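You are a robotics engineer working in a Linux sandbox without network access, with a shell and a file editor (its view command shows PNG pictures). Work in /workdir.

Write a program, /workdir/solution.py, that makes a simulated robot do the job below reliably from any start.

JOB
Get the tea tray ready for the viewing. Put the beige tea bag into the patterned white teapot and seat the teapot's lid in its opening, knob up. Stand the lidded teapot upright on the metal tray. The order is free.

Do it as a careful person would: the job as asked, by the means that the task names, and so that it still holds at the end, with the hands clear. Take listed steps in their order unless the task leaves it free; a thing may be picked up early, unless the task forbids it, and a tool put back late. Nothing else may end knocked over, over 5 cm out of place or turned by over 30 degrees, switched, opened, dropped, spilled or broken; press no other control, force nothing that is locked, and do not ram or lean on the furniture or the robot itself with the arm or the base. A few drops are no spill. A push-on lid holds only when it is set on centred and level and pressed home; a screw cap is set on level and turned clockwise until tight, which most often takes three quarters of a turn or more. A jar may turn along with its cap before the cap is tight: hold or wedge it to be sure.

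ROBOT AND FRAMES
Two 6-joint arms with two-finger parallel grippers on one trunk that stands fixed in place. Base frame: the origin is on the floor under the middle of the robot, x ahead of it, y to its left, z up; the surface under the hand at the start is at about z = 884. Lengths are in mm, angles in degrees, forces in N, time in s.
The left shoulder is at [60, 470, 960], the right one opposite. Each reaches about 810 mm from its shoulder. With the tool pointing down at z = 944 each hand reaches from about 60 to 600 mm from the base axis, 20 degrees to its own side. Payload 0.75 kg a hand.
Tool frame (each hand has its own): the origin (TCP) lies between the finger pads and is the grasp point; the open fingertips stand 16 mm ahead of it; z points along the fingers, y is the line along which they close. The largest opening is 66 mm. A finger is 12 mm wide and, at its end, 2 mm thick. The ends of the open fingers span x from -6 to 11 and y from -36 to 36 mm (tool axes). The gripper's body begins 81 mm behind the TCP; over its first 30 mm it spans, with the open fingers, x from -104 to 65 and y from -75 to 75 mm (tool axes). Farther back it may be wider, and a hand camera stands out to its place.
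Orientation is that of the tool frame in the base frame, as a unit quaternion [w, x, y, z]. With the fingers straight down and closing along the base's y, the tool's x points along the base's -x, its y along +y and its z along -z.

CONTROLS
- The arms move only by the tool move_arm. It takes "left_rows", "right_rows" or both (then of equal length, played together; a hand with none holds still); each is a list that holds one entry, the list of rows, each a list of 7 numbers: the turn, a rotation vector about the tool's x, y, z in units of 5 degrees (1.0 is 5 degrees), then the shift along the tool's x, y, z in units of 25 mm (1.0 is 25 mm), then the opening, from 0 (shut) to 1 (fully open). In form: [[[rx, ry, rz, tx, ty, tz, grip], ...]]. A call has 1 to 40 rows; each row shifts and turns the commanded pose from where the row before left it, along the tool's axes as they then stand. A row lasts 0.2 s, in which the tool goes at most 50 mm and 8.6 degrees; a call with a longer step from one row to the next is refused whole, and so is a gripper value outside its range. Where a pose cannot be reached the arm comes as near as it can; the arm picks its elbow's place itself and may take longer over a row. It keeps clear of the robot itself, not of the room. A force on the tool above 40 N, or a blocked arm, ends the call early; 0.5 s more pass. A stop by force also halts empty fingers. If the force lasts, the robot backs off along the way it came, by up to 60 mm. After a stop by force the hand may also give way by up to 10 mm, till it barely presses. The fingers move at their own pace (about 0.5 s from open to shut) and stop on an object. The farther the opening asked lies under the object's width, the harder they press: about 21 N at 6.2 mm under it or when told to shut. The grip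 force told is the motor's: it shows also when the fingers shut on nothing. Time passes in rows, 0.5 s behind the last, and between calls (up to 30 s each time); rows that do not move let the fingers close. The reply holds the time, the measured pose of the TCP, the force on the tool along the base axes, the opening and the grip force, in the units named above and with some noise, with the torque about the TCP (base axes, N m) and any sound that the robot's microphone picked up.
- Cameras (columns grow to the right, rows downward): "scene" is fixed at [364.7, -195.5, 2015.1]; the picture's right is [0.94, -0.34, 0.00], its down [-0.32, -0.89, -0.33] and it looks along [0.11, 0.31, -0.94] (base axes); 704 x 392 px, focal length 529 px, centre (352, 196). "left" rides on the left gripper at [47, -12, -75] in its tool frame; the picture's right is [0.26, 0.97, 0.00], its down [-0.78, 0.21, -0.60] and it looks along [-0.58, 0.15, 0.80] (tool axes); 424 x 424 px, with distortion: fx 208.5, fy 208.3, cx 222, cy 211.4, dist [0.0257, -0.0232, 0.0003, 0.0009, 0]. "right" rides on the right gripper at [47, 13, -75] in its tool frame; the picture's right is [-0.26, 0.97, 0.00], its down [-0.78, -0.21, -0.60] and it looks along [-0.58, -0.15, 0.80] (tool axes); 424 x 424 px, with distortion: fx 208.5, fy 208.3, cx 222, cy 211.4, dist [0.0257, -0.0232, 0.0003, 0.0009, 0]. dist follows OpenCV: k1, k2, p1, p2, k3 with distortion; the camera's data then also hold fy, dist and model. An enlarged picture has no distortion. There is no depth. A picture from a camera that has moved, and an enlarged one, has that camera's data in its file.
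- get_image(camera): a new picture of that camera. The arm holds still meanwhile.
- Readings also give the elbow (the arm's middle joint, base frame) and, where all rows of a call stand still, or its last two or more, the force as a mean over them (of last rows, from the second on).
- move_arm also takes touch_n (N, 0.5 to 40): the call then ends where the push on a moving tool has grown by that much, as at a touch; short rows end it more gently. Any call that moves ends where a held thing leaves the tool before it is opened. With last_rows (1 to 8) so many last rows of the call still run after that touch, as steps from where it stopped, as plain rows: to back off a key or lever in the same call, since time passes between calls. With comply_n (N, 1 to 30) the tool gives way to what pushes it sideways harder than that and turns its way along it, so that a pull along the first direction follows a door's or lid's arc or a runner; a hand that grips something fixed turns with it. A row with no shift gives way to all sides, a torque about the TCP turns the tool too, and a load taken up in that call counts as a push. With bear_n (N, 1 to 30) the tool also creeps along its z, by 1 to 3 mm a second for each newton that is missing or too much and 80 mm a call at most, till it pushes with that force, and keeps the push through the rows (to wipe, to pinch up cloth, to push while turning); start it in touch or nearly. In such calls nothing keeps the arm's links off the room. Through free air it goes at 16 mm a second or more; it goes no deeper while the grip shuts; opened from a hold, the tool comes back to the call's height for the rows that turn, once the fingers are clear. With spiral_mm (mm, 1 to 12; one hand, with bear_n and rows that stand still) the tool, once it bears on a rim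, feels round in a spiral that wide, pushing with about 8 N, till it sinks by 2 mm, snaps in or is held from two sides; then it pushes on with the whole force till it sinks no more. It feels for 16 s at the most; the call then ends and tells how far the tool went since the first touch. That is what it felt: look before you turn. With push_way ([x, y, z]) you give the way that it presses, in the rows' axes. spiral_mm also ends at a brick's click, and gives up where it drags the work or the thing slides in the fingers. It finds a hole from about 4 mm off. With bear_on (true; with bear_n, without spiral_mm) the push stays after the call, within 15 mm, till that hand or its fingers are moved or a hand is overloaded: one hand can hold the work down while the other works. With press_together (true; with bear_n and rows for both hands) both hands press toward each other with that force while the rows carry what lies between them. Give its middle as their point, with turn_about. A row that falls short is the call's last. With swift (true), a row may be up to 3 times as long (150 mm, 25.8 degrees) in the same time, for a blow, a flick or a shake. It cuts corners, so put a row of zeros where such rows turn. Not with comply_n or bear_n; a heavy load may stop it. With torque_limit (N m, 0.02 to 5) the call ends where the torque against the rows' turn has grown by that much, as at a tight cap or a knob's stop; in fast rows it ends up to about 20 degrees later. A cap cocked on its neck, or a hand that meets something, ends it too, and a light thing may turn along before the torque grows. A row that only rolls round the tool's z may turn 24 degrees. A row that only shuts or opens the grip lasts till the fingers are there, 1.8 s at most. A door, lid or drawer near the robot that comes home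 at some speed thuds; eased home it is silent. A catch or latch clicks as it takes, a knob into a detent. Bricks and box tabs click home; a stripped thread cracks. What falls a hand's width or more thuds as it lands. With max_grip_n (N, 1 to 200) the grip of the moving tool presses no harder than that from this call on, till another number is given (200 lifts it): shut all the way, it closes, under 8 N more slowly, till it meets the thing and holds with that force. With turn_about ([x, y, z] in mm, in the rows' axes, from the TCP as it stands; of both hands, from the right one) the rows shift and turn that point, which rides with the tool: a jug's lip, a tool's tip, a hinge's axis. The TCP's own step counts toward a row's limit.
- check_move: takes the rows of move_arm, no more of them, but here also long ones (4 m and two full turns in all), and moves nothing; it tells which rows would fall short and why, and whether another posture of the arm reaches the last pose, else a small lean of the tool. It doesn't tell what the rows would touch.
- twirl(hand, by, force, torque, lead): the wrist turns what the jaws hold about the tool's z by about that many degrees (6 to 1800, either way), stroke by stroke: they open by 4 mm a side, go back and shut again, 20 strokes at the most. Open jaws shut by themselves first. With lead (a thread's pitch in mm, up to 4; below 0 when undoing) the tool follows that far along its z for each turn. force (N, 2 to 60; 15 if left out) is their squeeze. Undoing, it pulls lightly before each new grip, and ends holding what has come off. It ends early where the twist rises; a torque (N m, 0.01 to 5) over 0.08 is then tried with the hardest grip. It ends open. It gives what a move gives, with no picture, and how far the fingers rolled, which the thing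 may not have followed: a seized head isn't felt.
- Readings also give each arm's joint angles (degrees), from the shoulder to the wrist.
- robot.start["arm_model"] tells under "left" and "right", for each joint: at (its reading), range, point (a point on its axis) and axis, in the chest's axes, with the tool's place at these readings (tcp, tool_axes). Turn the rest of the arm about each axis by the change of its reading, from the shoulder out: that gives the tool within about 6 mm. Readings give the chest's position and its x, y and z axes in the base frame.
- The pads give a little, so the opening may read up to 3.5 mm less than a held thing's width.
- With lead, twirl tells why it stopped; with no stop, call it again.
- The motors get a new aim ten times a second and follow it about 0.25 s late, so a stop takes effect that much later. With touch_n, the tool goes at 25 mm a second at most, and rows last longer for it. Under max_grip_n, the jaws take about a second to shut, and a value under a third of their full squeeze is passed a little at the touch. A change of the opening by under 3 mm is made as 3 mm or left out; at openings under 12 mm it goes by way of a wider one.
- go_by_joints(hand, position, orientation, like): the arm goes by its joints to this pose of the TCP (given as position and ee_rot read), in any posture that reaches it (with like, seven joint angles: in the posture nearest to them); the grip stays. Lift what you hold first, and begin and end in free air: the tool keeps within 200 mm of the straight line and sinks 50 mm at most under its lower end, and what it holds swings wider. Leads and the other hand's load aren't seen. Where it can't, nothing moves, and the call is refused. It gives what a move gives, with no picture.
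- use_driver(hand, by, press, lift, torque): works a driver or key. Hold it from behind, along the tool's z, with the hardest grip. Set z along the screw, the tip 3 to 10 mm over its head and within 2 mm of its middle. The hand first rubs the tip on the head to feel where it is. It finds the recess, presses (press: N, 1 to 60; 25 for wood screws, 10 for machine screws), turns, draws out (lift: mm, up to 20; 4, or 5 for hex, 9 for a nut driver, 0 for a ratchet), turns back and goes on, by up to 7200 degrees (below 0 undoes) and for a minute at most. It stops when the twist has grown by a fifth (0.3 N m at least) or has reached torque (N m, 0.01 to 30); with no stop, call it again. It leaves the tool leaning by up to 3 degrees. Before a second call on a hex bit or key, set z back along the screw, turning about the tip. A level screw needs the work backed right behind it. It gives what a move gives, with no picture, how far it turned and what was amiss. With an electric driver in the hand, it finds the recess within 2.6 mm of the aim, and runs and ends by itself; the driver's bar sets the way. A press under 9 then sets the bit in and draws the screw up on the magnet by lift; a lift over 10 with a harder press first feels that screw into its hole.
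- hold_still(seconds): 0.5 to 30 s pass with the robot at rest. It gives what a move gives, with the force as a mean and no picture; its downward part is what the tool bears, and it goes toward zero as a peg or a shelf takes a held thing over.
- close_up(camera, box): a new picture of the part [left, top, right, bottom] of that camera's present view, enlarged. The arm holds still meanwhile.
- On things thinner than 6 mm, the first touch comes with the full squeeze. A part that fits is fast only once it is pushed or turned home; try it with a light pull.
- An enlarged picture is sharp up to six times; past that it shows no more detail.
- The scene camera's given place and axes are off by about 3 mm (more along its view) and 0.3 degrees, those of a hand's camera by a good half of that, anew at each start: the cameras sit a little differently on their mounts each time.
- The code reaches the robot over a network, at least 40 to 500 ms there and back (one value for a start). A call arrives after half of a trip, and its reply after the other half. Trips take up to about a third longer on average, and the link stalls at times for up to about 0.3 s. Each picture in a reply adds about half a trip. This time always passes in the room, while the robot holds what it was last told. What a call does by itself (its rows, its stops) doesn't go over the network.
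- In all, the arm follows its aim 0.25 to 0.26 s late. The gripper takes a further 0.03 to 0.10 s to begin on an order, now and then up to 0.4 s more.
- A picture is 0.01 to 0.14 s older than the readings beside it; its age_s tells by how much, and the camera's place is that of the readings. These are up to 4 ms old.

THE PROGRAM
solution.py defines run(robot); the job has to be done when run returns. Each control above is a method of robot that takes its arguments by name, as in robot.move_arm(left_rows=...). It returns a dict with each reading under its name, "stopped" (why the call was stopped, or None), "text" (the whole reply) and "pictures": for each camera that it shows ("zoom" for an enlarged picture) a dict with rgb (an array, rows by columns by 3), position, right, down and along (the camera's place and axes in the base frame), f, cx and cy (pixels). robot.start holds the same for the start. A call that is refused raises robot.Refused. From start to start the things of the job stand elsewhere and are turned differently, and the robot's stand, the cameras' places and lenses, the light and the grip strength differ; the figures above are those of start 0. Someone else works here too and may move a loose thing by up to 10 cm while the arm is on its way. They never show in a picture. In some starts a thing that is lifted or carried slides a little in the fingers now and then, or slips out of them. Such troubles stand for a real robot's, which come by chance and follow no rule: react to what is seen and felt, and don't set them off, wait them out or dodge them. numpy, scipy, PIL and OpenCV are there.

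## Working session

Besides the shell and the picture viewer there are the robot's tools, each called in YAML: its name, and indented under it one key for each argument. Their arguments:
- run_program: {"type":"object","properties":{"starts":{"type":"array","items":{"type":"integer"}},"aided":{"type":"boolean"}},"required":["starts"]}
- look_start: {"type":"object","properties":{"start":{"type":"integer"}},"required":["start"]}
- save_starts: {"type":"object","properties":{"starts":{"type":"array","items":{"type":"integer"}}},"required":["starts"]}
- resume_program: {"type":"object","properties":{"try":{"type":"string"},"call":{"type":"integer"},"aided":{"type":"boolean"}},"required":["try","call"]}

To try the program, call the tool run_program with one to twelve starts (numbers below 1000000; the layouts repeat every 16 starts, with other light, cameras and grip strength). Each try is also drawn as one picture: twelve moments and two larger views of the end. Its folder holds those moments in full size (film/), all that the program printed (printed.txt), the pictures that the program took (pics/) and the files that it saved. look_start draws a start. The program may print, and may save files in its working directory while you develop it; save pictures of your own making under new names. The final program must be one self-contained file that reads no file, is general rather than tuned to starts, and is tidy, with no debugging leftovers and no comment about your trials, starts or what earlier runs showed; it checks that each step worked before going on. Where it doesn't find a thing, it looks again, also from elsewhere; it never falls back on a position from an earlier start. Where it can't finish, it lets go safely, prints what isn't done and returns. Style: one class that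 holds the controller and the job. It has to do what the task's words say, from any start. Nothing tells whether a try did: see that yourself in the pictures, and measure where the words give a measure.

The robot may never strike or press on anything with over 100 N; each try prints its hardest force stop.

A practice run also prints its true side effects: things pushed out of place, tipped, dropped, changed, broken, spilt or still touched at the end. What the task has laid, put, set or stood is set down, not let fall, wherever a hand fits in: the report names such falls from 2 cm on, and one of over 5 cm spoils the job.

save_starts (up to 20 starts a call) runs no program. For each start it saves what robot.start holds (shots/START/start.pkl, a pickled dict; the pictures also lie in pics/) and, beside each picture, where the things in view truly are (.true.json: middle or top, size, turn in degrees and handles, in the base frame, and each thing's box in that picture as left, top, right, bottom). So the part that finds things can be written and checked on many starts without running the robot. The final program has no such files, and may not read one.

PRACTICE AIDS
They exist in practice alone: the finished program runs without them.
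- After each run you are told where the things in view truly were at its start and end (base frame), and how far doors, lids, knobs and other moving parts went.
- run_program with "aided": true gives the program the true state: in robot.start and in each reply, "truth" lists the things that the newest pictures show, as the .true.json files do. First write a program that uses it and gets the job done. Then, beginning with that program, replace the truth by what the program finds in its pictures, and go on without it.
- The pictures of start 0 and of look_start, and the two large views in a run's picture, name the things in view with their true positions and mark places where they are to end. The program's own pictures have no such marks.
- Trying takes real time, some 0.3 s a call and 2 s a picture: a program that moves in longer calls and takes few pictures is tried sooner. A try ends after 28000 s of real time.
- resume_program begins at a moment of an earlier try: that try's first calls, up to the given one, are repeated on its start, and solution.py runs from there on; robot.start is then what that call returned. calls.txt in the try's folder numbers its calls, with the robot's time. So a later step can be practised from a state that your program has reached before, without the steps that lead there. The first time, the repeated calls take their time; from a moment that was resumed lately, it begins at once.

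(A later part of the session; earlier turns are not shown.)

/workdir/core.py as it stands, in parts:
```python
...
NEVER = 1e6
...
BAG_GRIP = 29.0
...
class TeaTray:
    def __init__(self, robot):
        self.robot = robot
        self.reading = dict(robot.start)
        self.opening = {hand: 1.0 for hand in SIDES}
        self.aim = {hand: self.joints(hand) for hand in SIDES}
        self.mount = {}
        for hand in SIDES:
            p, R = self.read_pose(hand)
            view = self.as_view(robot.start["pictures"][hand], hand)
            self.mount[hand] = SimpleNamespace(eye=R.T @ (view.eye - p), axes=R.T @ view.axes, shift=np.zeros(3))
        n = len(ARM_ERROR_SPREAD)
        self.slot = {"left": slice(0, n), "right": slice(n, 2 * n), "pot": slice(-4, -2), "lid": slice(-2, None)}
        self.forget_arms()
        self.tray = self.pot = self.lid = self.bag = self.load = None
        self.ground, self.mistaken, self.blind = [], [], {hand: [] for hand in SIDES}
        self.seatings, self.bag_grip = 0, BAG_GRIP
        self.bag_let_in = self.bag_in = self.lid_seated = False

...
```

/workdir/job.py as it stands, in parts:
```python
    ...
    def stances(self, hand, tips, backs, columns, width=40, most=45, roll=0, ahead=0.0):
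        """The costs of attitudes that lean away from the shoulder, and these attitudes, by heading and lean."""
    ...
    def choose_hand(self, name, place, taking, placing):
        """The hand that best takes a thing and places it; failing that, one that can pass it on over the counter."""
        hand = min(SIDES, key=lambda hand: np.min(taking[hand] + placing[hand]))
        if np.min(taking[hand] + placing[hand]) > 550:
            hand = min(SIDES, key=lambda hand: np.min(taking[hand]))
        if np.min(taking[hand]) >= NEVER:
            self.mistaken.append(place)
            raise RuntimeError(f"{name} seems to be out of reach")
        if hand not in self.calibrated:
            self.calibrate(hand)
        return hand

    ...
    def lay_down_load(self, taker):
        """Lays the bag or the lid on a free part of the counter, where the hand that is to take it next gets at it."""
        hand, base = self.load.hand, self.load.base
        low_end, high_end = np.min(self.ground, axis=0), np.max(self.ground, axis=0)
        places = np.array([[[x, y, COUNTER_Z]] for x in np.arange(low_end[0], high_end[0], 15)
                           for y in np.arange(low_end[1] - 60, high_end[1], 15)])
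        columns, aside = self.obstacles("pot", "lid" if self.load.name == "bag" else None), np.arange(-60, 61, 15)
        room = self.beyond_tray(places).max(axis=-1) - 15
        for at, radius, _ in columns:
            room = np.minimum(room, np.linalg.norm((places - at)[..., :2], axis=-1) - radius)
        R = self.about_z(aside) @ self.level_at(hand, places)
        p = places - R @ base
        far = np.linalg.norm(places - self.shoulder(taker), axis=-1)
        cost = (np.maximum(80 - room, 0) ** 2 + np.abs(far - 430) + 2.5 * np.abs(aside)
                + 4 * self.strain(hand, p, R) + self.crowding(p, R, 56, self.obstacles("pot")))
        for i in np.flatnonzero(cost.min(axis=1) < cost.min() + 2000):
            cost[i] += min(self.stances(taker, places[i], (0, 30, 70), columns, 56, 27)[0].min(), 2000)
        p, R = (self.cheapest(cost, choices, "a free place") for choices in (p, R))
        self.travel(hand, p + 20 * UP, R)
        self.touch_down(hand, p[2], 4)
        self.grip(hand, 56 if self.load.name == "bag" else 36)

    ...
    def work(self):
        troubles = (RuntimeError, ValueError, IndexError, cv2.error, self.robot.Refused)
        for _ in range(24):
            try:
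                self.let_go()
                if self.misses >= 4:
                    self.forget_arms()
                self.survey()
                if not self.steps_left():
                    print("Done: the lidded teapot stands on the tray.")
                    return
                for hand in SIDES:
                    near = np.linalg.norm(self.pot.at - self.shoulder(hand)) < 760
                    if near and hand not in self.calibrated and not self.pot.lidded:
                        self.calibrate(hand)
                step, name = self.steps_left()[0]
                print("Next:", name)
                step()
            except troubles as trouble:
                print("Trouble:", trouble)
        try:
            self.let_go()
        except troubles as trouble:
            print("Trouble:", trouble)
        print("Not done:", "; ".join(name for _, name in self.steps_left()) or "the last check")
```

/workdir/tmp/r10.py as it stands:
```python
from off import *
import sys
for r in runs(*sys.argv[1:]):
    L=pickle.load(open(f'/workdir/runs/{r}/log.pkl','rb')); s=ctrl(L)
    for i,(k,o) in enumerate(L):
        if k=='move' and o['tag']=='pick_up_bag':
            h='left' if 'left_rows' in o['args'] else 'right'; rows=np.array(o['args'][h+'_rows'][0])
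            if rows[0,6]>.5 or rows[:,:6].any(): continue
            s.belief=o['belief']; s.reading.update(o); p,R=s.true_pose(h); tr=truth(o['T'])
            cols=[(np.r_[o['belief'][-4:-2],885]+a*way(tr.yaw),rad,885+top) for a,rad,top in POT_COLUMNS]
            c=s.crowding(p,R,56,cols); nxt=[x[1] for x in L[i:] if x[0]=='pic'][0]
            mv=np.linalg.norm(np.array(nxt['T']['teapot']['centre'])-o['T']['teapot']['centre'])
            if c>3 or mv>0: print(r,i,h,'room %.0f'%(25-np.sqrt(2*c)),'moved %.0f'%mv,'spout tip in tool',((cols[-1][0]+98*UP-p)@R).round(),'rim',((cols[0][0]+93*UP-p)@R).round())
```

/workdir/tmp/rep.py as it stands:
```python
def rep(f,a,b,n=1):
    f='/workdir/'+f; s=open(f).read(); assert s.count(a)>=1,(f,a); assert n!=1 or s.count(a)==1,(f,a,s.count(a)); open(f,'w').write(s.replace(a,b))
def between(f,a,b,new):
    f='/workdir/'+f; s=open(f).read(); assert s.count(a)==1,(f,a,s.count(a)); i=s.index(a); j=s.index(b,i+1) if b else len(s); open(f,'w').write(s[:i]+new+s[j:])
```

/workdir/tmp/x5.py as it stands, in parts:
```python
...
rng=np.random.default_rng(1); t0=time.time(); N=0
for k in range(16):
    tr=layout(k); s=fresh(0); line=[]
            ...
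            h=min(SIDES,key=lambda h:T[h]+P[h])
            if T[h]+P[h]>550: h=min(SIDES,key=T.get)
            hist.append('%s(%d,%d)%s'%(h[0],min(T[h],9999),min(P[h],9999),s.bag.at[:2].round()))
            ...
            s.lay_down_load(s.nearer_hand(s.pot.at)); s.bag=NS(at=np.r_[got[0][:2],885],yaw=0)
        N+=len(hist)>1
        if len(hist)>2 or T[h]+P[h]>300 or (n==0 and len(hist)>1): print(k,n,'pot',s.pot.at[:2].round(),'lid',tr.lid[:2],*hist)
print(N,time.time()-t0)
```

```bash
cd /workdir/tmp && python3 - <<'EOF'
from rep import *
rep('job.py','''        if np.min(taking[hand] + placing[hand]) > 550:
''','''        if np.min(taking[hand] + placing[hand]) >= (NEVER if name in self.passed_on else 550):
            self.passed_on.add(name)
''')
rep('job.py','''"""The hand that best takes a thing and places it; failing that, one that can pass it on over the counter."""''',
'''"""The hand that best takes and places a thing; if that is awkward, first one that can pass it on."""''')
rep('core.py','''        self.seatings, self.bag_grip = 0, BAG_GRIP
''','''        self.passed_on, self.seatings, self.bag_grip = set(), 0, BAG_GRIP
''')
s=open('x5.py').read().replace("if T[h]+P[h]>550:","d0=T[h]+P[h]; hist.append('[%d]'%min(d0,99999))\n            if T[h]+P[h]>=(NEVER if hop else 550):").replace("len(hist)>1","len(hist)>2").replace("len(hist)>2 or T","len(hist)>4 or T").replace('for k in range(16)','for k in (0,2,4,5,6,8,13,14)').replace('range(24)','range(40)')
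open('x5.py','w').write(s)
EOF
timeout 570 python3 x5.py
```

```text
0 0 pot [442. 145.] lid [464. 381.] [641] r(36,9999)[450. -20.] [163] l(151,12)[442. -50.]
0 1 pot [518. 121.] lid [464. 381.] [769] r(36,9999)[450. -20.] [344] l(320,24)[442. -50.]
0 2 pot [504. 124.] lid [464. 381.] [840] r(36,9999)[450. -20.] [425] l(404,21)[442. -50.]
0 7 pot [459.  74.] lid [464. 381.] [10972] r(94,9999)[450. -20.] [3356] l(3335,21)[442. -80.]
0 18 pot [515. 103.] lid [464. 381.] [3565] r(42,9999)[450. -20.] [912] l(888,24)[442. -80.]
0 21 pot [493.  77.] lid [464. 381.] [10416] r(79,9999)[450. -20.] [99999] r(36,9999)[472. -80.] [99999] r(33,9999)[442. -95.] [99999] r(33,9999)[442. -95.]
0 25 pot [470.  85.] lid [464. 381.] [6984] r(61,9999)[450. -20.] [5361] l(5340,21)[442. -80.]
0 27 pot [464.  81.] lid [464. 381.] [10395] r(67,9999)[450. -20.] [5551] l(5530,21)[442. -80.]
0 29 pot [502.  73.] lid [464. 381.] [8714] r(62,9999)[450. -20.] [99999] r(37,9999)[487. -80.] [99999] r(33,9999)[442. -95.] [99999] r(33,9999)[442. -95.]
0 31 pot [513. 148.] lid [464. 381.] [338] l(317,20)[450. -20.]
0 35 pot [532. 124.] lid [464. 381.] [331] l(307,24)[450. -20.]
0 39 pot [518. 103.] lid [464. 381.] [2618] r(42,9999)[450. -20.] [779] l(755,24)[442. -65.]
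2 2 pot [437. 153.] lid [419. 431.] [99999] r(15,9999)[ 450. -170.] [347] l(338,9)[435. -65.]
2 6 pot [404. 135.] lid [419. 431.] [99999] r(15,9999)[ 450. -170.] [326] l(318,7)[404. -95.]
2 15 pot [462. 144.] lid [419. 431.] [99999] r(15,9999)[ 450. -170.] [378] l(363,14)[435. -50.]
2 17 pot [498.  98.] lid [419. 431.] [99999] r(15,9999)[ 450. -170.] [966] l(942,23)[435. -80.]
2 25 pot [454. 128.] lid [419. 431.] [99999] r(15,9999)[ 450. -170.] [1025] l(1010,15)[435. -80.]
2 26 pot [407. 132.] lid [419. 431.] [99999] r(15,9999)[ 450. -170.] [372] l(363,9)[407. -95.]
2 33 pot [481. 117.] lid [419. 431.] [99999] r(15,9999)[ 450. -170.] [732] l(714,18)[435. -80.]
2 36 pot [483. 132.] lid [419. 431.] [99999] r(15,9999)[ 450. -170.] [343] l(325,18)[435. -65.]
4 19 pot [387. 119.] lid [364. 352.] [428] r(37,391)[400.  30.]
4 35 pot [369. 129.] lid [364. 352.] [428] r(34,394)[400.  30.]
5 12 pot [423.  96.] lid [453. 276.] [348] r(17,331)[ 400. -120.]
6 0 pot [333. 167.] lid [383. 465.] [99999] r(17,9999)[ 400. -120.] [44] l(44,0)[438.  45.]
8 0 pot [328. 150.] lid [309. 354.] [1265] r(30,9999)[350. -20.] [32] l(32,0)[328. -80.]
13 36 pot [461.  67.] lid [421. 416.] [310] r(33,276)[400. -20.]
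14 0 pot [350. 150.] lid [342. 452.] [477] l(477,0)[400. -20.]
14 3 pot [353.  54.] lid [342. 452.] [736] r(709,27)[400. -20.]
63 150.55152678489685
```

```bash
cd /workdir/tmp && python3 - <<'EOF'
from rep import *
rep('job.py','''        for i in np.flatnonzero(cost.min(axis=1) < cost.min() + 2000):
            cost[i] += min(self.stances(taker, places[i], (0, 30, 70), columns, 56, 27)[0].min(), 2000)
''','''        for place, own in zip(places, cost):
            onward = self.stances(taker, place, (0, 30, 70), columns, 56, 27)[0].min() if own.min() < 4000 else NEVER
            own += min(onward, NEVER / 50)
''')
s=open('x5.py').read().replace('for k in (0,2,4,5,6,8,13,14)','for k in (0,2)')
open('x6.py','w').write(s)
EOF
timeout 570 python3 x6.py; cd ..; sh build.sh; awk 'length>120{print FILENAME":"FNR": "$0}' core.py sight.py things.py job.py
```

```text
0 0 pot [442. 145.] lid [464. 381.] [641] r(36,9999)[450. -20.] [163] l(151,12)[442. -50.]
0 1 pot [518. 121.] lid [464. 381.] [769] r(36,9999)[450. -20.] [344] l(320,24)[442. -50.]
0 2 pot [504. 124.] lid [464. 381.] [840] r(36,9999)[450. -20.] [425] l(404,21)[442. -50.]
0 7 pot [459.  74.] lid [464. 381.] [10972] r(94,9999)[450. -20.] [3356] l(3335,21)[442. -80.]
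0 18 pot [515. 103.] lid [464. 381.] [3565] r(42,9999)[450. -20.] [912] l(888,24)[442. -80.]
0 21 pot [493.  77.] lid [464. 381.] [10416] r(79,9999)[450. -20.] [1711] l(1687,24)[442. -80.]
0 25 pot [470.  85.] lid [464. 381.] [6984] r(61,9999)[450. -20.] [2779] l(2758,21)[442. -65.]
0 27 pot [464.  81.] lid [464. 381.] [10395] r(67,9999)[450. -20.] [3273] l(3252,21)[442. -65.]
0 29 pot [502.  73.] lid [464. 381.] [8714] r(62,9999)[450. -20.] [2335] l(2308,27)[442. -80.]
0 31 pot [513. 148.] lid [464. 381.] [338] l(317,20)[450. -20.]
0 35 pot [532. 124.] lid [464. 381.] [331] l(307,24)[450. -20.]
0 39 pot [518. 103.] lid [464. 381.] [2618] r(42,9999)[450. -20.] [779] l(755,24)[442. -65.]
2 2 pot [437. 153.] lid [419. 431.] [99999] r(15,9999)[ 450. -170.] [347] l(338,9)[435. -65.]
2 6 pot [404. 135.] lid [419. 431.] [99999] r(15,9999)[ 450. -170.] [326] l(318,7)[404. -95.]
2 15 pot [462. 144.] lid [419. 431.] [99999] r(15,9999)[ 450. -170.] [378] l(363,14)[435. -50.]
2 17 pot [498.  98.] lid [419. 431.] [99999] r(15,9999)[ 450. -170.] [966] l(942,23)[435. -80.]
2 25 pot [454. 128.] lid [419. 431.] [99999] r(15,9999)[ 450. -170.] [1025] l(1010,15)[435. -80.]
2 26 pot [407. 132.] lid [419. 431.] [99999] r(15,9999)[ 450. -170.] [372] l(363,9)[407. -95.]
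2 33 pot [481. 117.] lid [419. 431.] [99999] r(15,9999)[ 450. -170.] [732] l(714,18)[435. -80.]
2 36 pot [483. 132.] lid [419. 431.] [99999] r(15,9999)[ 450. -170.] [343] l(325,18)[435. -65.]
28 54.78453350067139
1587 solution.py
```

run_program:
  starts: [184,192,194,196,197,198,200,205,206,207,208,222]
  aided: true

```text
start 184: the program ran to its end; ended at 391 s after 249 calls; force stops 0; side effects: none; picture: runs/042_start184/film.png
truly, at the start (base frame, mm): tea bag middle [350.0, -20.0, 890.0]; teapot middle [328.0, 147.0, 932.0], turned 90.0 degrees; teapot lid middle [309.0, 354.0, 901.0], turned -166.0 degrees; tea tray top [562.0, 139.0, 889.0], turned -74.0 degrees; teacup middle [449.0, 246.0, 920.0], turned -74.0 degrees; top island drawer middle [436.0, 450.0, 743.0], slid to 0.0 (shut 0.0, open 424.0); teacup middle [492.0, 76.0, 920.0], turned -74.0 degrees
truly, at the end (base frame, mm): teapot middle [585.0, 215.0, 936.0], turned 98.0 degrees; teapot lid middle [585.0, 219.0, 992.0], turned 177.0 degrees; tea tray top [562.0, 139.0, 889.0], turned -74.0 degrees
truly, parts that move: top island drawer slides from 0 (shut) to 424 (open) mm: 0 at the start, 0 to 0 on the way, 0 at the end; dishwasher door turns from 0 (shut) to 88 (open) degrees: -0 at the start, -0 to -0 on the way, -0 at the end
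Done: th 1 troubles

start 192: the program ran to its end; ended at 293 s after 247 calls; force stops 0; side effects: none; picture: runs/042_start192/film.png
truly, at the start (base frame, mm): tea bag middle [450.0, -20.0, 890.0]; teapot middle [440.0, 143.0, 932.0], turned 51.0 degrees; teapot lid middle [464.0, 381.0, 901.0], turned -86.0 degrees; tea tray top [707.0, 120.0, 889.0], turned 90.0 degrees
truly, at the end (base frame, mm): tea bag middle [659.0, 172.0, 901.0]; teapot middle [666.0, 173.0, 936.0], turned 118.0 degrees; teapot lid middle [663.0, 175.0, 992.0], turned -55.0 degrees; tea tray top [707.0, 120.0, 889.0], turned 90.0 degrees
truly, parts that move: dishwasher program dial turns from 0 (shut) to 240 (open) degrees: 0 at the start, 0 to 0 on the way, 0 at the end; top island drawer slides from 0 (shut) to 424 (open) mm: 0 at the start, 0 to 0 on the way, 0 at the end; dishwasher door turns from 0 (shut) to 88 (open) degrees: -0 at the start, -0 to -0 on the way, -0 at the end; middle island drawer slides from 0 (shut) to 424 (open) mm: 0 at the start, 0 to 0 on the way, 0 at the end
Done: th 2 troubles

start 194: the program ran to its end; ended at 275 s after 176 calls; force stops 0; side effects: none; picture: runs/042_start194/film.png
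truly, at the start (base frame, mm): tea bag middle [450.0, -170.0, 890.0]; teapot middle [434.0, 64.0, 932.0], turned 72.0 degrees; teapot lid middle [419.0, 431.0, 901.0], turned -39.0 degrees; tea tray top [689.0, 216.0, 889.0], turned -92.0 degrees; teacup middle [603.0, 177.0, 920.0], turned -92.0 degrees; teacup middle [613.0, 352.0, 920.0], turned -92.0 degrees
truly, at the end (base frame, mm): tea bag middle [649.0, 86.0, 906.0]; teapot middle [677.0, 89.0, 936.0], turned -168.0 degrees; teapot lid middle [673.0, 87.0, 992.0], turned 36.0 degrees; tea tray top [689.0, 216.0, 889.0], turned -92.0 degrees
truly, parts that move: top island drawer slides from 0 (shut) to 424 (open) mm: 0 at the start, 0 to 0 on the way, 0 at the end; dishwasher program dial turns from 0 (shut) to 240 (open) degrees: 0 at the start, 0 to 0 on the way, 0 at the end; dishwasher door turns from 0 (shut) to 88 (open) degrees: -0 at the start, -0 to -0 on the way, -0 at the end
Done: th 0 troubles

start 196: the program ran to its end; ended at 263 s after 206 calls; force stops 0; side effects: none; picture: runs/042_start196/film.png
truly, at the start (base frame, mm): tea bag middle [400.0, 30.0, 890.0]; teapot middle [385.0, 194.0, 932.0], turned -169.0 degrees; teapot lid middle [364.0, 352.0, 901.0], turned 140.0 degrees; tea tray top [652.0, 216.0, 889.0], turned -90.0 degrees; teacup middle [572.0, 349.0, 920.0], turned -90.0 degrees; teacup middle [567.0, 174.0, 920.0], turned -90.0 degrees
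truly, at the end (base frame, mm): tea bag middle [701.0, 333.0, 901.0]; teapot middle [702.0, 331.0, 936.0], turned 121.0 degrees; teapot lid middle [701.0, 333.0, 992.0], turned 53.0 degrees; tea tray top [652.0, 216.0, 889.0], turned -90.0 degrees
truly, parts that move: top island drawer slides from 0 (shut) to 424 (open) mm: 0 at the start, 0 to 0 on the way, 0 at the end; dishwasher door turns from 0 (shut) to 88 (open) degrees: -0 at the start, -0 to -0 on the way, -0 at the end
Done: th 0 troubles

start 197: the program ran to its end; ended at 281 s after 182 calls; force stops 0; side effects: none; picture: runs/042_start197/film.png
truly, at the start (base frame, mm): tea bag middle [400.0, -120.0, 890.0]; teapot middle [368.0, 64.0, 932.0], turned 50.0 degrees; teapot lid middle [453.0, 276.0, 901.0], turned 111.0 degrees; tea tray top [659.0, 178.0, 889.0], turned 98.0 degrees; tea tray middle [659.0, 178.0, 893.0], turned 98.0 degrees
truly, at the end (base frame, mm): tea bag middle [620.0, 253.0, 901.0]; teapot middle [610.0, 256.0, 936.0], turned 99.0 degrees; teapot lid middle [611.0, 261.0, 992.0], turned 136.0 degrees; tea tray top [659.0, 178.0, 889.0], turned 98.0 degrees
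truly, parts that move: top island drawer slides from 0 (shut) to 424 (open) mm: 0 at the start, 0 to 0 on the way, 0 at the end; dishwasher door turns from 0 (shut) to 88 (open) degrees: -0 at the start, -0 to -0 on the way, -0 at the end
Done: th 0 troubles

start 198: the program ran to its end; ended at 291 s after 237 calls; force stops 0; side effects: none; picture: runs/042_start198/film.png
truly, at the start (base frame, mm): tea bag middle [400.0, -120.0, 890.0]; teapot middle [334.0, 170.0, 932.0], turned -106.0 degrees; teapot lid middle [383.0, 465.0, 901.0], turned 120.0 degrees; tea tray top [673.0, 122.0, 889.0], turned 98.0 degrees
truly, at the end (base frame, mm): teapot middle [639.0, 6.0, 936.0], turned -136.0 degrees; teapot lid middle [639.0, 4.0, 992.0], turned 44.0 degrees; tea tray top [673.0, 122.0, 889.0], turned 98.0 degrees
truly, parts that move: top island drawer slides from 0 (shut) to 424 (open) mm: 0 at the start, 0 to 0 on the way, 0 at the end; dishwasher door turns from 0 (shut) to 88 (open) degrees: -0 at the start, -0 to -0 on the way, -0 at the end; tap lever turns from 0 (shut) to 50 (open) degrees: 0 at the start, 0 to 0 on the way, 0 at the end
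Done: th 1 troubles

start 200: the program ran to its end; ended at 289 s after 224 calls; force stops 0; side effects: none; picture: runs/042_start200/film.png
truly, at the start (base frame, mm): tea bag middle [350.0, -20.0, 890.0]; teapot middle [328.0, 147.0, 932.0], turned 90.0 degrees; teapot lid middle [309.0, 354.0, 901.0], turned -166.0 degrees; tea tray top [562.0, 139.0, 889.0], turned -74.0 degrees; teacup middle [449.0, 246.0, 920.0], turned -74.0 degrees; teacup middle [492.0, 76.0, 920.0], turned -74.0 degrees; tea tray middle [562.0, 139.0, 893.0], turned -74.0 degrees
truly, at the end (base frame, mm): tea bag middle [590.0, 221.0, 901.0]; teapot middle [586.0, 207.0, 936.0], turned 100.0 degrees; teapot lid middle [587.0, 212.0, 992.0], turned -175.0 degrees; tea tray top [562.0, 139.0, 889.0], turned -74.0 degrees
truly, parts that move: top island drawer slides from 0 (shut) to 424 (open) mm: 0 at the start, 0 to 0 on the way, 0 at the end; dishwasher door turns from 0 (shut) to 88 (open) degrees: -0 at the start, -0 to -0 on the way, -0 at the end; middle island drawer slides from 0 (shut) to 424 (open) mm: 0 at the start, 0 to 0 on the way, 0 at the end
Done: th 1 troubles

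start 205: the program ran to its end; ended at 351 s after 232 calls; force stops 0; side effects: none; picture: runs/042_start205/film.png
truly, at the start (base frame, mm): tea bag middle [400.0, -20.0, 890.0]; teapot middle [430.0, 121.0, 932.0], turned 6.0 degrees; teapot lid middle [421.0, 416.0, 901.0], turned -78.0 degrees; tea tray top [713.0, 108.0, 889.0], turned 97.0 degrees
truly, at the end (base frame, mm): tea bag middle [671.0, 185.0, 900.0]; teapot middle [675.0, 193.0, 936.0], turned 118.0 degrees; teapot lid middle [675.0, 196.0, 992.0], turned -8.0 degrees; tea tray top [713.0, 108.0, 889.0], turned 97.0 degrees
truly, parts that move: top island drawer slides from 0 (shut) to 424 (open) mm: 0 at the start, 0 to 0 on the way, 0 at the end; dishwasher door turns from 0 (shut) to 88 (open) degrees: -0 at the start, -0 to -0 on the way, -0 at the end; middle island drawer slides from 0 (shut) to 424 (open) mm: 0 at the start, 0 to 0 on the way, 0 at the end
Done: th 1 troubles

start 206: the program ran to its end; ended at 259 s after 208 calls; force stops 0; side effects: none; picture: runs/042_start206/film.png
truly, at the start (base frame, mm): tea bag middle [400.0, -20.0, 890.0]; teapot middle [351.0, 148.0, 932.0], turned 117.0 degrees; teapot lid middle [342.0, 452.0, 901.0], turned 125.0 degrees; tea tray top [653.0, 140.0, 889.0], turned 119.0 degrees
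truly, at the end (base frame, mm): tea bag middle [570.0, 199.0, 900.0]; teapot middle [581.0, 191.0, 936.0], turned 117.0 degrees; teapot lid middle [580.0, 193.0, 992.0], turned 94.0 degrees; tea tray top [653.0, 140.0, 889.0], turned 119.0 degrees
truly, parts that move: top island drawer slides from 0 (shut) to 424 (open) mm: 0 at the start, 0 to 0 on the way, 0 at the end; dishwasher door turns from 0 (shut) to 88 (open) degrees: -0 at the start, -0 to -0 on the way, -0 at the end
Done: th 1 troubles

start 207: the program ran to its end; ended at 356 s after 246 calls; force stops 0; side effects: none; picture: runs/042_start207/film.png
truly, at the start (base frame, mm): tea bag middle [350.0, -20.0, 890.0]; teapot middle [284.0, 145.0, 932.0], turned 127.0 degrees; teapot lid middle [328.0, 357.0, 901.0], turned -105.0 degrees; tea tray top [567.0, 111.0, 889.0], turned -87.0 degrees; teacup middle [481.0, 240.0, 920.0], turned -87.0 degrees; teacup middle [484.0, 66.0, 920.0], turned -88.0 degrees
truly, at the end (base frame, mm): tea bag middle [605.0, 197.0, 901.0]; teapot middle [600.0, 188.0, 936.0], turned 96.0 degrees; teapot lid middle [599.0, 193.0, 992.0], turned -162.0 degrees; tea tray top [567.0, 111.0, 889.0], turned -87.0 degrees
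truly, parts that move: dishwasher door turns from 0 (shut) to 88 (open) degrees: -0 at the start, -0 to -0 on the way, -0 at the end; top island drawer slides from 0 (shut) to 424 (open) mm: 0 at the start, 0 to 0 on the way, 0 at the end; dishwasher program dial turns from 0 (shut) to 240 (open) degrees: 0 at the start, 0 to 0 on the way, 0 at the end
Done: th 2 troubles

start 208: the program ran to its end; ended at 296 s after 227 calls; force stops 0; side effects: none; picture: runs/042_start208/film.png
truly, at the start (base frame, mm): tea bag middle [450.0, -20.0, 890.0]; teapot middle [440.0, 143.0, 932.0], turned 51.0 degrees; teapot lid middle [464.0, 381.0, 901.0], turned -86.0 degrees; tea tray top [707.0, 120.0, 889.0], turned 90.0 degrees
truly, at the end (base frame, mm): tea bag middle [685.0, 108.0, 902.0]; teapot middle [669.0, 107.0, 936.0], turned 130.0 degrees; teapot lid middle [669.0, 111.0, 992.0], turned -35.0 degrees
truly, parts that move: top island drawer slides from 0 (shut) to 424 (open) mm: 0 at the start, 0 to 0 on the way, 0 at the end; dishwasher door turns from 0 (shut) to 88 (open) degrees: -0 at the start, -0 to -0 on the way, -0 at the end; middle island drawer slides from 0 (shut) to 424 (open) mm: 0 at the start, 0 to 0 on the way, 0 at the end
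Done: th 1 troubles

start 222: the program ran to its end; ended at 318 s after 198 calls; force stops 0; side effects: none; picture: runs/042_start222/film.png
truly, at the start (base frame, mm): tea bag middle [400.0, -20.0, 890.0]; teapot middle [351.0, 148.0, 932.0], turned 117.0 degrees; teapot lid middle [342.0, 452.0, 901.0], turned 125.0 degrees; tea tray top [653.0, 140.0, 889.0], turned 119.0 degrees
truly, at the end (base frame, mm): teapot middle [584.0, 193.0, 936.0], turned 117.0 degrees; teapot lid middle [583.0, 196.0, 992.0], turned 85.0 degrees; tea tray top [653.0, 140.0, 889.0], turned 119.0 degrees
truly, parts that move: top island drawer slides from 0 (shut) to 424 (open) mm: 0 at the start, 0 to 0 on the way, 0 at the end; dishwasher door turns from 0 (shut) to 88 (open) degrees: -0 at the start, -0 to -0 on the way, -0 at the end; middle island drawer slides from 0 (shut) to 424 (open) mm: 0 at the start, 0 to 0 on the way, 0 at the end
Done: th 0 troubles
```

```bash
cd /workdir && for s in 184 192 194 196 197 198 200 205 206 207 208 222; do echo "== $s"; grep "!!\|STOP\|heard\|bag_shows_inside\|hangs\|lay_down\|pick_up_bag" runs/042_start$s/notes.txt | cut -c1-140; done; cd tmp; python3 r10.py 042
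```

```text
== 184
#52    STOP row 2 (right hand): the held thing left the tool; the commanded  q2 [89, 78]
#54 pick_up_bag right w27.6 f0 q2 78 lean 18
#54 !! the teapot is out of reach
#74 lay_down_load done
#107 pick_up_bag left w28.7 f1 q2 59 lean 24
#128 bag_shows_inside True T bag [317 156 896] pot [328 147 932] 90.0 t0 lid [309 354 901] t0
== 192
#56 pick_up_bag right w27.2 f0 q2 61 lean 21
#56 !! the teapot is out of reach
#78 lay_down_load done
#113 pick_up_bag left w29.1 f0 q2 55 lean 25
#131 bag_shows_inside True T bag [437 149 898] pot [440 143 932] 51.0 t0 lid [464 381 901] t0
#140 !! the lid is not where it was seen
== 194
#54    STOP row 2 (right hand): the held thing left the tool; the commanded  q2 [89, 80]
#56 pick_up_bag right w27.6 f0 q2 75 lean 1
#80 bag_shows_inside True T bag [449  95 906] pot [434  64 932] 72.0 t0 lid [419 431 901] t0
== 196
#59    STOP row 3 (left hand): the held thing left the tool; the commanded p q2 [62, 91]
#61 pick_up_bag left w28.0 f0 q2 62 lean 9
#83 bag_shows_inside True T bag [381 195 897] pot [385 194 932] -169.0 t0 lid [364 352 901] t0
== 197
#56    STOP row 3 (right hand): the held thing left the tool; the commanded  q2 [89, 77]
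#58 pick_up_bag right w28.8 f0 q2 75 lean 1
#80 bag_shows_inside True T bag [371  53 897] pot [368  64 932] 50.0 t0 lid [453 276 901] t0
== 198
#58    STOP row 1 (right hand): the held thing left the tool; the commanded  q2 [89, 79]
#60 pick_up_bag right w29.7 f1 q2 74 lean 1
#60 !! the teapot is out of reach
#81 lay_down_load done
#116 pick_up_bag left w28.7 f0 q2 58 lean 7
#134 bag_shows_inside True T bag [333 174 897] pot [334 170 932] -106.0 t0 lid [383 465 901] t0
== 200
#73    STOP row 3 (right hand): the held thing left the tool; the commanded  q2 [89, 82]
#75 pick_up_bag right w28.7 f0 q2 82 lean 18
#94 bag_shows_inside True T bag [334 160 897] pot [328 147 932] 90.0 t0 lid [309 354 901] t0
#103 !! the lid is not where it was seen
== 205
#60 pick_up_bag left w29.3 f0 q2 59 lean 24
#83 bag_shows_inside True T bag [424 128 896] pot [430 121 932] 6.0 t0 lid [421 416 901] t0
#94 !! the lid is not where it was seen
== 206
#70 pick_up_bag left w28.9 f0 q2 46 lean 27
#90 bag_shows_inside True T bag [341 157 896] pot [351 148 932] 117.0 t0 lid [342 452 901] t0
#99 !! the lid is not where it was seen
== 207
#62 pick_up_bag right w27.2 f0 q2 78 lean 19
#84 bag_shows_inside True T bag [284 154 897] pot [284 145 932] 126.0 t0 lid [328 357 901] t0
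#103    STOP row 7 (left hand): the held thing left the tool; the commanded p q2 [105, 89]
#103    heard: thud []
#122    STOP row 4 (left hand): the held thing left the tool; the commanded p q2 [121, 89]
== 208
#54 pick_up_bag right w29.2 f0 q2 60 lean 20
#54 !! the teapot is out of reach
#74 lay_down_load done
#106 pick_up_bag left w28.9 f0 q2 55 lean 24
#126 bag_shows_inside True T bag [444 126 898] pot [440 143 932] 51.0 t0 lid [464 381 901] t0
== 222
#66 pick_up_bag left w27.5 f0 q2 49 lean 29
#87 bag_shows_inside True T bag [344 161 896] pot [351 148 932] 117.0 t0 lid [342 452 901] t0
042_start198 114 left room 16 moved 0 spout tip in tool [ 171.   99. -104.] rim [135.  15. -94.]
042_start205 58 left room 22 moved 0 spout tip in tool [  41.  120. -106.] rim [-38. 146. -65.]
042_start206 68 left room 16 moved 0 spout tip in tool [-43.  95. -62.] rim [ -9. 180. -73.]
042_start208 104 left room 22 moved 0 spout tip in tool [  85.    4. -125.] rim [ 117.   90. -134.]
042_start222 64 left room 16 moved 0 spout tip in tool [-45.  97. -67.] rim [-12. 182. -83.]
```

```bash
cd /workdir && for s in 192 200 205 206; do echo "== $s"; grep -B2 -A6 "!! the lid" runs/042_start$s/notes.txt | cut -c1-210; done; grep -A12 "#103 .*thud" runs/042_start207/notes.txt | cut -c1-200
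```

```text
== 192
#135 measure_lid 0.60/0.71 t0
#135 find seek_lid [466.8 373.6 885 ] False
#140 !! the lid is not where it was seen
#147 survey pot [444.2 138.8 885 ] 52 lidded 0 (0.96/1.00 t0) tray [711 113] 90 cols 5 inset -197 T bag [437 149 898] pot [440 143 932] 51.0 t0 lid [488 437 901] t0
#149 measure_lid 0.67/0.76 t1
#149 find seek_lid [490.5 428.9 885 ] False
#159 pick_up_lid left w14.4 f29 q2 102 lean 11 0.66/0.60 t5 [490.4 431.5 888.1]
#162 see_pot l True 0.80/0.70 t2 d[0.6 0.6 2.4]
#162 see_held_lid [ 0.1 -0.5 -1.2]
== 200
#98 measure_lid 0.78/0.87 t0
#98 find seek_lid [308.4 355.6 885 ] False
#103 !! the lid is not where it was seen
#110 survey pot [328.1 152.4 885 ] 90 lidded 0 (0.96/1.00 t0) tray [559 143] 106 cols 4 inset -150 T bag [334 160 897] pot [328 147 932] 90.0 t0 lid [402 376 901] t0
#112 measure_lid 0.71/0.74 t1
#112 find seek_lid [401.3 377.8 885 ] False
#125 pick_up_lid left w14.3 f32 q2 107 lean 0 0.68/0.85 t3 [402.2 379.6 884.4]
#128 see_pot l True 0.83/0.84 t0 d[0.4 0  0.2]
#128 see_held_lid [-0.4  0.2 -5.9]
== 205
#89 measure_lid 0.83/0.84 t1
#89 find seek_lid [427.6 418.9 885 ] False
#94 !! the lid is not where it was seen
#101 survey pot [439.1 124  885 ] 6 lidded 0 (0.97/1.00 t0) tray [722 110] 96 cols 4 inset -209 T bag [424 128 896] pot [430 121 932] 6.0 t0 lid [412 339 901] t0
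#103 measure_lid 0.83/0.86 t1
#103 find seek_lid [418.4 342  885 ] False
#117 pick_up_lid left w14.4 f22 q2 116 lean 15 0.77/0.84 t2 [417.4 341.3 885.7]
#120 see_pot l True 0.77/0.81 t2 d[-0.1 -0.2 -0.5]
#120 see_held_lid [-0.7  0.3 -0.7]
== 206
#94 measure_lid 0.81/0.91 t0
#94 find seek_lid [343.2 451.4 885 ] False
#99 !! the lid is not where it was seen
#106 survey pot [351.4 148.8 885 ] 118 lidded 0 (0.94/0.89 t0) tray [657 138] 120 cols 4 inset -191 T bag [341 157 896] pot [351 148 932] 117.0 t0 lid [320 403 901] t0
#108 measure_lid 0.85/0.92 t0
#108 find seek_lid [321  401.7 885 ] False
#120 pick_up_lid left w14.3 f28 q2 124 lean 0 0.76/0.83 t2 [321.2 404.3 884 ]
#123 see_pot l True 0.76/0.71 t2 d[-0.5  0.4 -2.5]
#123 see_held_lid [-0.4  0.5  0.5]
#103    heard: thud []
#110 survey pot [283.3 147  885 ] 126 lidded 0 (0.97/1.00 t0) tray [570 110] 92 cols 5 inset -215 T bag [284 154 897] pot [284 145 932] 126.0 t0 lid [322 350 901] t0
#111 measure_lid 0.90/0.88 t0
#111 find seek_lid [323.6 350  885 ] False
#122    STOP row 4 (left hand): the held thing left the tool; the commanded p q2 [121, 89]
#130 survey pot [283.3 147  885 ] 126 lidded 0 (0.97/1.00 t0) tray [570 110] 92 cols 5 inset -215 T bag [284 154 897] pot [284 145 932] 126.0 t0 lid [323 351 901] t0
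#131 measure_lid 0.91/0.88 t0
#131 find seek_lid [325.1 351  885 ] False
#145 pick_up_lid left w14.4 f21 q2 121 lean 1 0.79/0.83 t1 [325.5 351.5 885 ]
#148 see_pot l True 0.80/0.80 t1 d[-0.2 -0.1 -1.7]
#148 see_held_lid [ 2.1 -0.8 -2.5]
#150 see_pot l True 0.57/0.69 t1 d[-0.2 -0.2 -0.2]
#150 see_held_lid [ 2  -0.8 -2.6]
```

run_program:
  starts: [209,210,211,212,213,214,215,216,217,218,219,220]
  aided: true

```text
start 209: the program ran to its end; ended at 312 s after 185 calls; force stops 0; side effects: none; picture: runs/043_start209/film.png
truly, at the start (base frame, mm): tea bag middle [400.0, -220.0, 890.0]; teapot middle [381.0, 41.0, 932.0], turned -79.0 degrees; teapot lid middle [439.0, 389.0, 901.0], turned 100.0 degrees; tea tray top [652.0, 83.0, 889.0], turned 79.0 degrees
truly, at the end (base frame, mm): teapot middle [594.0, -8.0, 936.0], turned -119.0 degrees; teapot lid middle [592.0, -10.0, 992.0], turned 16.0 degrees; tea tray top [652.0, 83.0, 889.0], turned 79.0 degrees
truly, parts that move: top island drawer slides from 0 (shut) to 424 (open) mm: 0 at the start, 0 to 0 on the way, 0 at the end; dishwasher door turns from 0 (shut) to 88 (open) degrees: -0 at the start, -0 to -0 on the way, -0 at the end
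Done: th 0 troubles

start 210: the program ran to its end; ended at 226 s after 185 calls; force stops 0; side effects: none; picture: runs/043_start210/film.png
truly, at the start (base frame, mm): tea bag middle [450.0, -170.0, 890.0]; teapot middle [434.0, 64.0, 932.0], turned 72.0 degrees; teapot lid middle [419.0, 431.0, 901.0], turned -39.0 degrees; tea tray top [689.0, 216.0, 889.0], turned -92.0 degrees; teacup middle [603.0, 177.0, 920.0], turned -92.0 degrees; teacup middle [613.0, 352.0, 920.0], turned -92.0 degrees
truly, at the end (base frame, mm): tea bag middle [733.0, 127.0, 900.0]; teapot middle [736.0, 121.0, 936.0], turned 119.0 degrees; teapot lid middle [736.0, 125.0, 992.0], turned -37.0 degrees
truly, parts that move: top island drawer slides from 0 (shut) to 424 (open) mm: 0 at the start, 0 to 0 on the way, 0 at the end; dishwasher door turns from 0 (shut) to 88 (open) degrees: -0 at the start, -0 to -0 on the way, -0 at the end
Done: th 0 troubles

start 211: the program ran to its end; ended at 237 s after 181 calls; force stops 0; side effects: none; picture: runs/043_start211/film.png
truly, at the start (base frame, mm): tea bag middle [400.0, -120.0, 890.0]; teapot middle [397.0, 12.0, 932.0], turned -175.0 degrees; teapot lid middle [311.0, 235.0, 901.0], turned 136.0 degrees; tea tray top [666.0, 75.0, 889.0], turned -94.0 degrees; teacup middle [578.0, 40.0, 920.0], turned -94.0 degrees; teacup middle [596.0, 214.0, 920.0], turned -94.0 degrees
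truly, at the end (base frame, mm): tea bag middle [691.0, -31.0, 901.0]; teapot middle [699.0, -17.0, 936.0], turned -146.0 degrees; teapot lid middle [697.0, -19.0, 992.0], turned 153.0 degrees; tea tray top [666.0, 75.0, 889.0], turned -94.0 degrees
truly, parts that move: top island drawer slides from 0 (shut) to 424 (open) mm: 0 at the start, 0 to 0 on the way, 0 at the end; dishwasher door turns from 0 (shut) to 88 (open) degrees: -0 at the start, -0 to -0 on the way, -0 at the end; tap lever turns from 0 (shut) to 50 (open) degrees: 0 at the start, 0 to 0 on the way, 0 at the end
Done: th 0 troubles

start 212: the program ran to its end; ended at 274 s after 220 calls; force stops 0; side effects: none; picture: runs/043_start212/film.png
truly, at the start (base frame, mm): tea bag middle [400.0, 30.0, 890.0]; teapot middle [385.0, 194.0, 932.0], turned -169.0 degrees; teapot lid middle [364.0, 352.0, 901.0], turned 140.0 degrees; tea tray top [652.0, 216.0, 889.0], turned -90.0 degrees; teacup middle [572.0, 349.0, 920.0], turned -90.0 degrees; teacup middle [567.0, 174.0, 920.0], turned -90.0 degrees
truly, at the end (base frame, mm): tea bag middle [704.0, 127.0, 901.0]; teapot middle [703.0, 120.0, 936.0], turned 111.0 degrees; teapot lid middle [702.0, 123.0, 992.0], turned 11.0 degrees; tea tray top [652.0, 216.0, 889.0], turned -90.0 degrees
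truly, parts that move: top island drawer slides from 0 (shut) to 424 (open) mm: 0 at the start, 0 to 0 on the way, 0 at the end; dishwasher door turns from 0 (shut) to 88 (open) degrees: -0 at the start, -0 to -0 on the way, -0 at the end; middle island drawer slides from 0 (shut) to 424 (open) mm: 0 at the start, 0 to 0 on the way, 0 at the end; tap lever turns from 0 (shut) to 50 (open) degrees: 0 at the start, 0 to 0 on the way, 0 at the end
Done: th 1 troubles

start 213: the program ran to its end; ended at 376 s after 240 calls; force stops 0; side effects: none; picture: runs/043_start213/film.png
truly, at the start (base frame, mm): tea bag middle [400.0, -120.0, 890.0]; teapot middle [368.0, 64.0, 932.0], turned 50.0 degrees; teapot lid middle [453.0, 276.0, 901.0], turned 111.0 degrees; tea tray top [659.0, 178.0, 889.0], turned 98.0 degrees; tea tray middle [659.0, 178.0, 893.0], turned 98.0 degrees
truly, at the end (base frame, mm): tea bag middle [617.0, 118.0, 900.0]; teapot middle [624.0, 109.0, 936.0], turned 111.0 degrees; teapot lid middle [621.0, 111.0, 992.0], turned 140.0 degrees; tea tray top [659.0, 178.0, 889.0], turned 98.0 degrees
truly, parts that move: top island drawer slides from 0 (shut) to 424 (open) mm: 0 at the start, 0 to 0 on the way, 0 at the end; dishwasher door turns from 0 (shut) to 88 (open) degrees: -0 at the start, -0 to -0 on the way, -0 at the end
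Done: th 1 troubles

start 214: the program ran to its end; ended at 382 s after 308 calls; force stops 0; side effects: none; picture: runs/043_start214/film.png
truly, at the start (base frame, mm): tea bag middle [400.0, -120.0, 890.0]; teapot middle [334.0, 170.0, 932.0], turned -106.0 degrees; teapot lid middle [383.0, 465.0, 901.0], turned 120.0 degrees; tea tray top [673.0, 122.0, 889.0], turned 98.0 degrees
truly, at the end (base frame, mm): teapot middle [636.0, 8.0, 936.0], turned -143.0 degrees; teapot lid middle [636.0, 7.0, 992.0], turned 36.0 degrees; tea tray top [673.0, 122.0, 889.0], turned 98.0 degrees
truly, parts that move: top island drawer slides from 0 (shut) to 424 (open) mm: 0 at the start, 0 to 0 on the way, 0 at the end; dishwasher door turns from 0 (shut) to 88 (open) degrees: -0 at the start, -0 to -0 on the way, -0 at the end; tap lever turns from 0 (shut) to 50 (open) degrees: 0 at the start, 0 to 0 on the way, 0 at the end
Done: th 3 troubles

start 215: the program ran to its end; ended at 255 s after 186 calls; force stops 0; side effects: none; picture: runs/043_start215/film.png
truly, at the start (base frame, mm): tea bag middle [400.0, -220.0, 890.0]; teapot middle [318.0, -43.0, 932.0], turned 77.0 degrees; teapot lid middle [356.0, 352.0, 901.0], turned -24.0 degrees; tea tray top [664.0, -76.0, 889.0], turned -71.0 degrees; teacup middle [544.0, 23.0, 920.0], turned -71.0 degrees; teacup middle [598.0, -144.0, 920.0], turned -72.0 degrees
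truly, at the end (base frame, mm): tea bag middle [659.0, 27.0, 900.0]; teapot middle [664.0, 26.0, 936.0], turned 126.0 degrees; teapot lid middle [664.0, 27.0, 992.0], turned -16.0 degrees; tea tray top [664.0, -76.0, 889.0], turned -71.0 degrees
truly, parts that move: top island drawer slides from 0 (shut) to 424 (open) mm: 0 at the start, 0 to 0 on the way, 0 at the end; dishwasher door turns from 0 (shut) to 88 (open) degrees: -0 at the start, -0 to -0 on the way, -0 at the end
Done: th 0 troubles

start 216: the program ran to its end; ended at 300 s after 219 calls; force stops 0; side effects: none; picture: runs/043_start216/film.png
truly, at the start (base frame, mm): tea bag middle [350.0, -20.0, 890.0]; teapot middle [328.0, 147.0, 932.0], turned 90.0 degrees; teapot lid middle [309.0, 354.0, 901.0], turned -166.0 degrees; tea tray top [562.0, 139.0, 889.0], turned -74.0 degrees; teacup middle [449.0, 246.0, 920.0], turned -74.0 degrees; teacup middle [492.0, 76.0, 920.0], turned -74.0 degrees; tea tray middle [562.0, 139.0, 893.0], turned -74.0 degrees
truly, at the end (base frame, mm): tea bag middle [571.0, 217.0, 901.0]; teapot middle [570.0, 216.0, 936.0], turned 99.0 degrees; teapot lid middle [571.0, 220.0, 992.0], turned 162.0 degrees; tea tray top [562.0, 139.0, 889.0], turned -74.0 degrees
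truly, parts that move: top island drawer slides from 0 (shut) to 424 (open) mm: 0 at the start, 0 to 0 on the way, 0 at the end; dishwasher door turns from 0 (shut) to 88 (open) degrees: -0 at the start, -0 to -0 on the way, -0 at the end
Done: th 1 troubles

start 217: the program ran to its end; ended at 248 s after 180 calls; force stops 0; side effects: none; picture: runs/043_start217/film.png
truly, at the start (base frame, mm): tea bag middle [400.0, -70.0, 890.0]; teapot middle [328.0, 227.0, 932.0], turned -178.0 degrees; teapot lid middle [311.0, 465.0, 901.0], turned -163.0 degrees; tea tray top [626.0, 199.0, 889.0], turned -96.0 degrees; teacup middle [561.0, 340.0, 920.0], turned -96.0 degrees; teacup middle [537.0, 167.0, 920.0], turned -97.0 degrees
truly, at the end (base frame, mm): teapot middle [616.0, 83.0, 936.0], turned -170.0 degrees; teapot lid middle [611.0, 84.0, 992.0], turned 161.0 degrees; tea tray top [626.0, 199.0, 889.0], turned -96.0 degrees
truly, parts that move: top island drawer slides from 0 (shut) to 424 (open) mm: 0 at the start, 0 to 0 on the way, 0 at the end
Done: th 0 troubles

start 218: the program ran to its end; ended at 235 s after 173 calls; force stops 0; side effects: none; picture: runs/043_start218/film.png
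truly, at the start (base frame, mm): tea bag middle [350.0, -70.0, 890.0]; teapot middle [292.0, 191.0, 932.0], turned -109.0 degrees; teapot lid middle [425.0, 526.0, 901.0], turned 168.0 degrees; tea tray top [562.0, 196.0, 889.0], turned 90.0 degrees; tea tray middle [562.0, 196.0, 893.0], turned 90.0 degrees
truly, at the end (base frame, mm): teapot middle [521.0, 94.0, 936.0], turned -118.0 degrees; teapot lid middle [521.0, 90.0, 992.0], turned 100.0 degrees
Done: th 0 troubles

start 219: the program ran to its end; ended at 325 s after 215 calls; force stops 0; side effects: none; picture: runs/043_start219/film.png
truly, at the start (base frame, mm): tea bag middle [350.0, -20.0, 890.0]; teapot middle [335.0, 306.0, 932.0], turned -73.0 degrees; teapot lid middle [311.0, 542.0, 901.0], turned -29.0 degrees; tea tray top [627.0, 267.0, 889.0], turned -75.0 degrees; teacup middle [516.0, 376.0, 920.0], turned -75.0 degrees; teacup middle [556.0, 205.0, 920.0], turned -75.0 degrees; tea tray middle [627.0, 267.0, 893.0], turned -75.0 degrees
truly, at the end (base frame, mm): tea bag middle [642.0, 346.0, 901.0]; teapot middle [640.0, 345.0, 936.0], turned 107.0 degrees; teapot lid middle [637.0, 347.0, 992.0], turned 101.0 degrees; tea tray top [627.0, 267.0, 889.0], turned -75.0 degrees
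Done: th 0 troubles

start 220: the program ran to its end; ended at 259 s after 195 calls; force stops 0; side effects: none; picture: runs/043_start220/film.png
truly, at the start (base frame, mm): tea bag middle [400.0, -70.0, 890.0]; teapot middle [346.0, 139.0, 932.0], turned -146.0 degrees; teapot lid middle [341.0, 441.0, 901.0], turned -13.0 degrees; tea tray top [648.0, 58.0, 889.0], turned -109.0 degrees; teacup middle [555.0, 45.0, 920.0], turned -109.0 degrees; teacup middle [614.0, 210.0, 920.0], turned -108.0 degrees
truly, at the end (base frame, mm): tea bag middle [642.0, -28.0, 901.0]; teapot middle [652.0, -41.0, 936.0], turned -145.0 degrees; teapot lid middle [650.0, -43.0, 992.0], turned -54.0 degrees; tea tray top [648.0, 58.0, 889.0], turned -109.0 degrees
truly, parts that move: top island drawer slides from 0 (shut) to 424 (open) mm: 0 at the start, 0 to 0 on the way, 0 at the end; dishwasher door turns from 0 (shut) to 88 (open) degrees: -0 at the start, -0 to -0 on the way, -0 at the end; middle island drawer slides from 0 (shut) to 424 (open) mm: 0 at the start, 0 to 0 on the way, 0 at the end; tap lever turns from 0 (shut) to 50 (open) degrees: 0 at the start, 0 to 0 on the way, 0 at the end
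Done: th 0 troubles
```

```bash
cd /workdir && cat > tmp/chk.sh <<'EOF'
for d in /workdir/runs/$1_*; do echo "${d##*start}: $(grep "!!\|heard\|hangs\|bag_shows_inside False\|lid_sits_level False\|Not sure\|Traceback" $d/notes.txt | cut -c1-75 | tr '\n' ';') $(grep STOP $d/notes.txt | grep -v held | cut -c1-70 | tr '\n' ';') $(grep 'bag_shows_inside True' $d/notes.txt | sed 's/.*T bag//; s/ t0 lid.*//')"; done
EOF
sh tmp/chk.sh 043
```

```text
209: #59    heard: rip ['pick_up_bag'];   [386  44 897] pot [381  41 932] -79.0
210:    [437  71 896] pot [434  64 932] 72.0
211:    [382   4 897] pot [397  12 932] -175.0
212: #94 !! the lid is not where it was seen;#165 pot_hangs_level True node 0/59 t9 w8.3 f31 q2 118 lean 56;#168 pot_hangs_level True node 6/59 t9 w8.3 f31 q2 120 lean 56;#171 pot_hangs_level True node 12/59 t9 w8.3 f31 q2 124 lean 56;#174 pot_hangs_level True node 17/59 t9 w8.3 f31 q2 113 lean 56;#177 pot_hangs_level True node 23/59 t9 w8.3 f32 q2 98 lean 56;#180 pot_hangs_level True node 29/59 t9 w8.3 f31 q2 87 lean 56;#183 pot_hangs_level True node 35/59 t9 w8.3 f31 q2 78 lean 56;#186 pot_hangs_level True node 41/59 t8 w8.3 f31 q2 67 lean 56;#189 pot_hangs_level True node 46/59 t9 w8.3 f31 q2 68 lean 56;#192 pot_hangs_level True node 52/59 t9 w8.3 f31 q2 56 lean 56;#195 pot_hangs_level True node 58/59 t9 w8.3 f31 q2 44 lean 56;   [377 196 897] pot [385 194 932] -169.0
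213: #86 !! the lid is not where it was seen;#131 lid_sits_level False 0.56/0.69 t7;   [373  75 896] pot [368  64 932] 50.0
214: #61 !! the teapot is out of reach;#233 pot_hangs_level False node 23/47 t26 w9.0 f30 q2 88 lean 41;#233 !! the teapot slides in the fingers;   [332 167 898] pot [334 170 932] -106.0
215:    [316 -40 896] pot [318 -43 932] 77.0
216: #104 !! the lid is not where it was seen;   [329 148 897] pot [328 147 932] 90.0
217:    [316 240 897] pot [328 227 932] -178.0
218:    [283 198 897] pot [292 191 932] -109.0
219:    [335 305 897] pot [335 306 932] -73.0
220: #141 pot_hangs_level True node 11/63 t7 w6.8 f33 q2 87 lean 40;#143 pot_hangs_level True node 17/63 t7 w6.8 f33 q2 99 lean 40;#146 pot_hangs_level True node 23/63 t11 w7.0 f33 q2 106 lean 40;#149 pot_hangs_level True node 28/63 t11 w6.8 f33 q2 110 lean 40;#152 pot_hangs_level True node 34/63 t10 w6.8 f33 q2 110 lean 40;#155 pot_hangs_level True node 39/63 t11 w6.8 f33 q2 106 lean 40;#158 pot_hangs_level True node 45/63 t10 w6.8 f32 q2 97 lean 40;#161 pot_hangs_level True node 51/63 t11 w6.8 f33 q2 86 lean 40;#164 pot_hangs_level True node 56/63 t11 w6.8 f33 q2 70 lean 40;#167 pot_hangs_level True node 62/63 t11 w6.8 f33 q2 58 lean 40;   [337 153 897] pot [346 139 932] -146.0
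```

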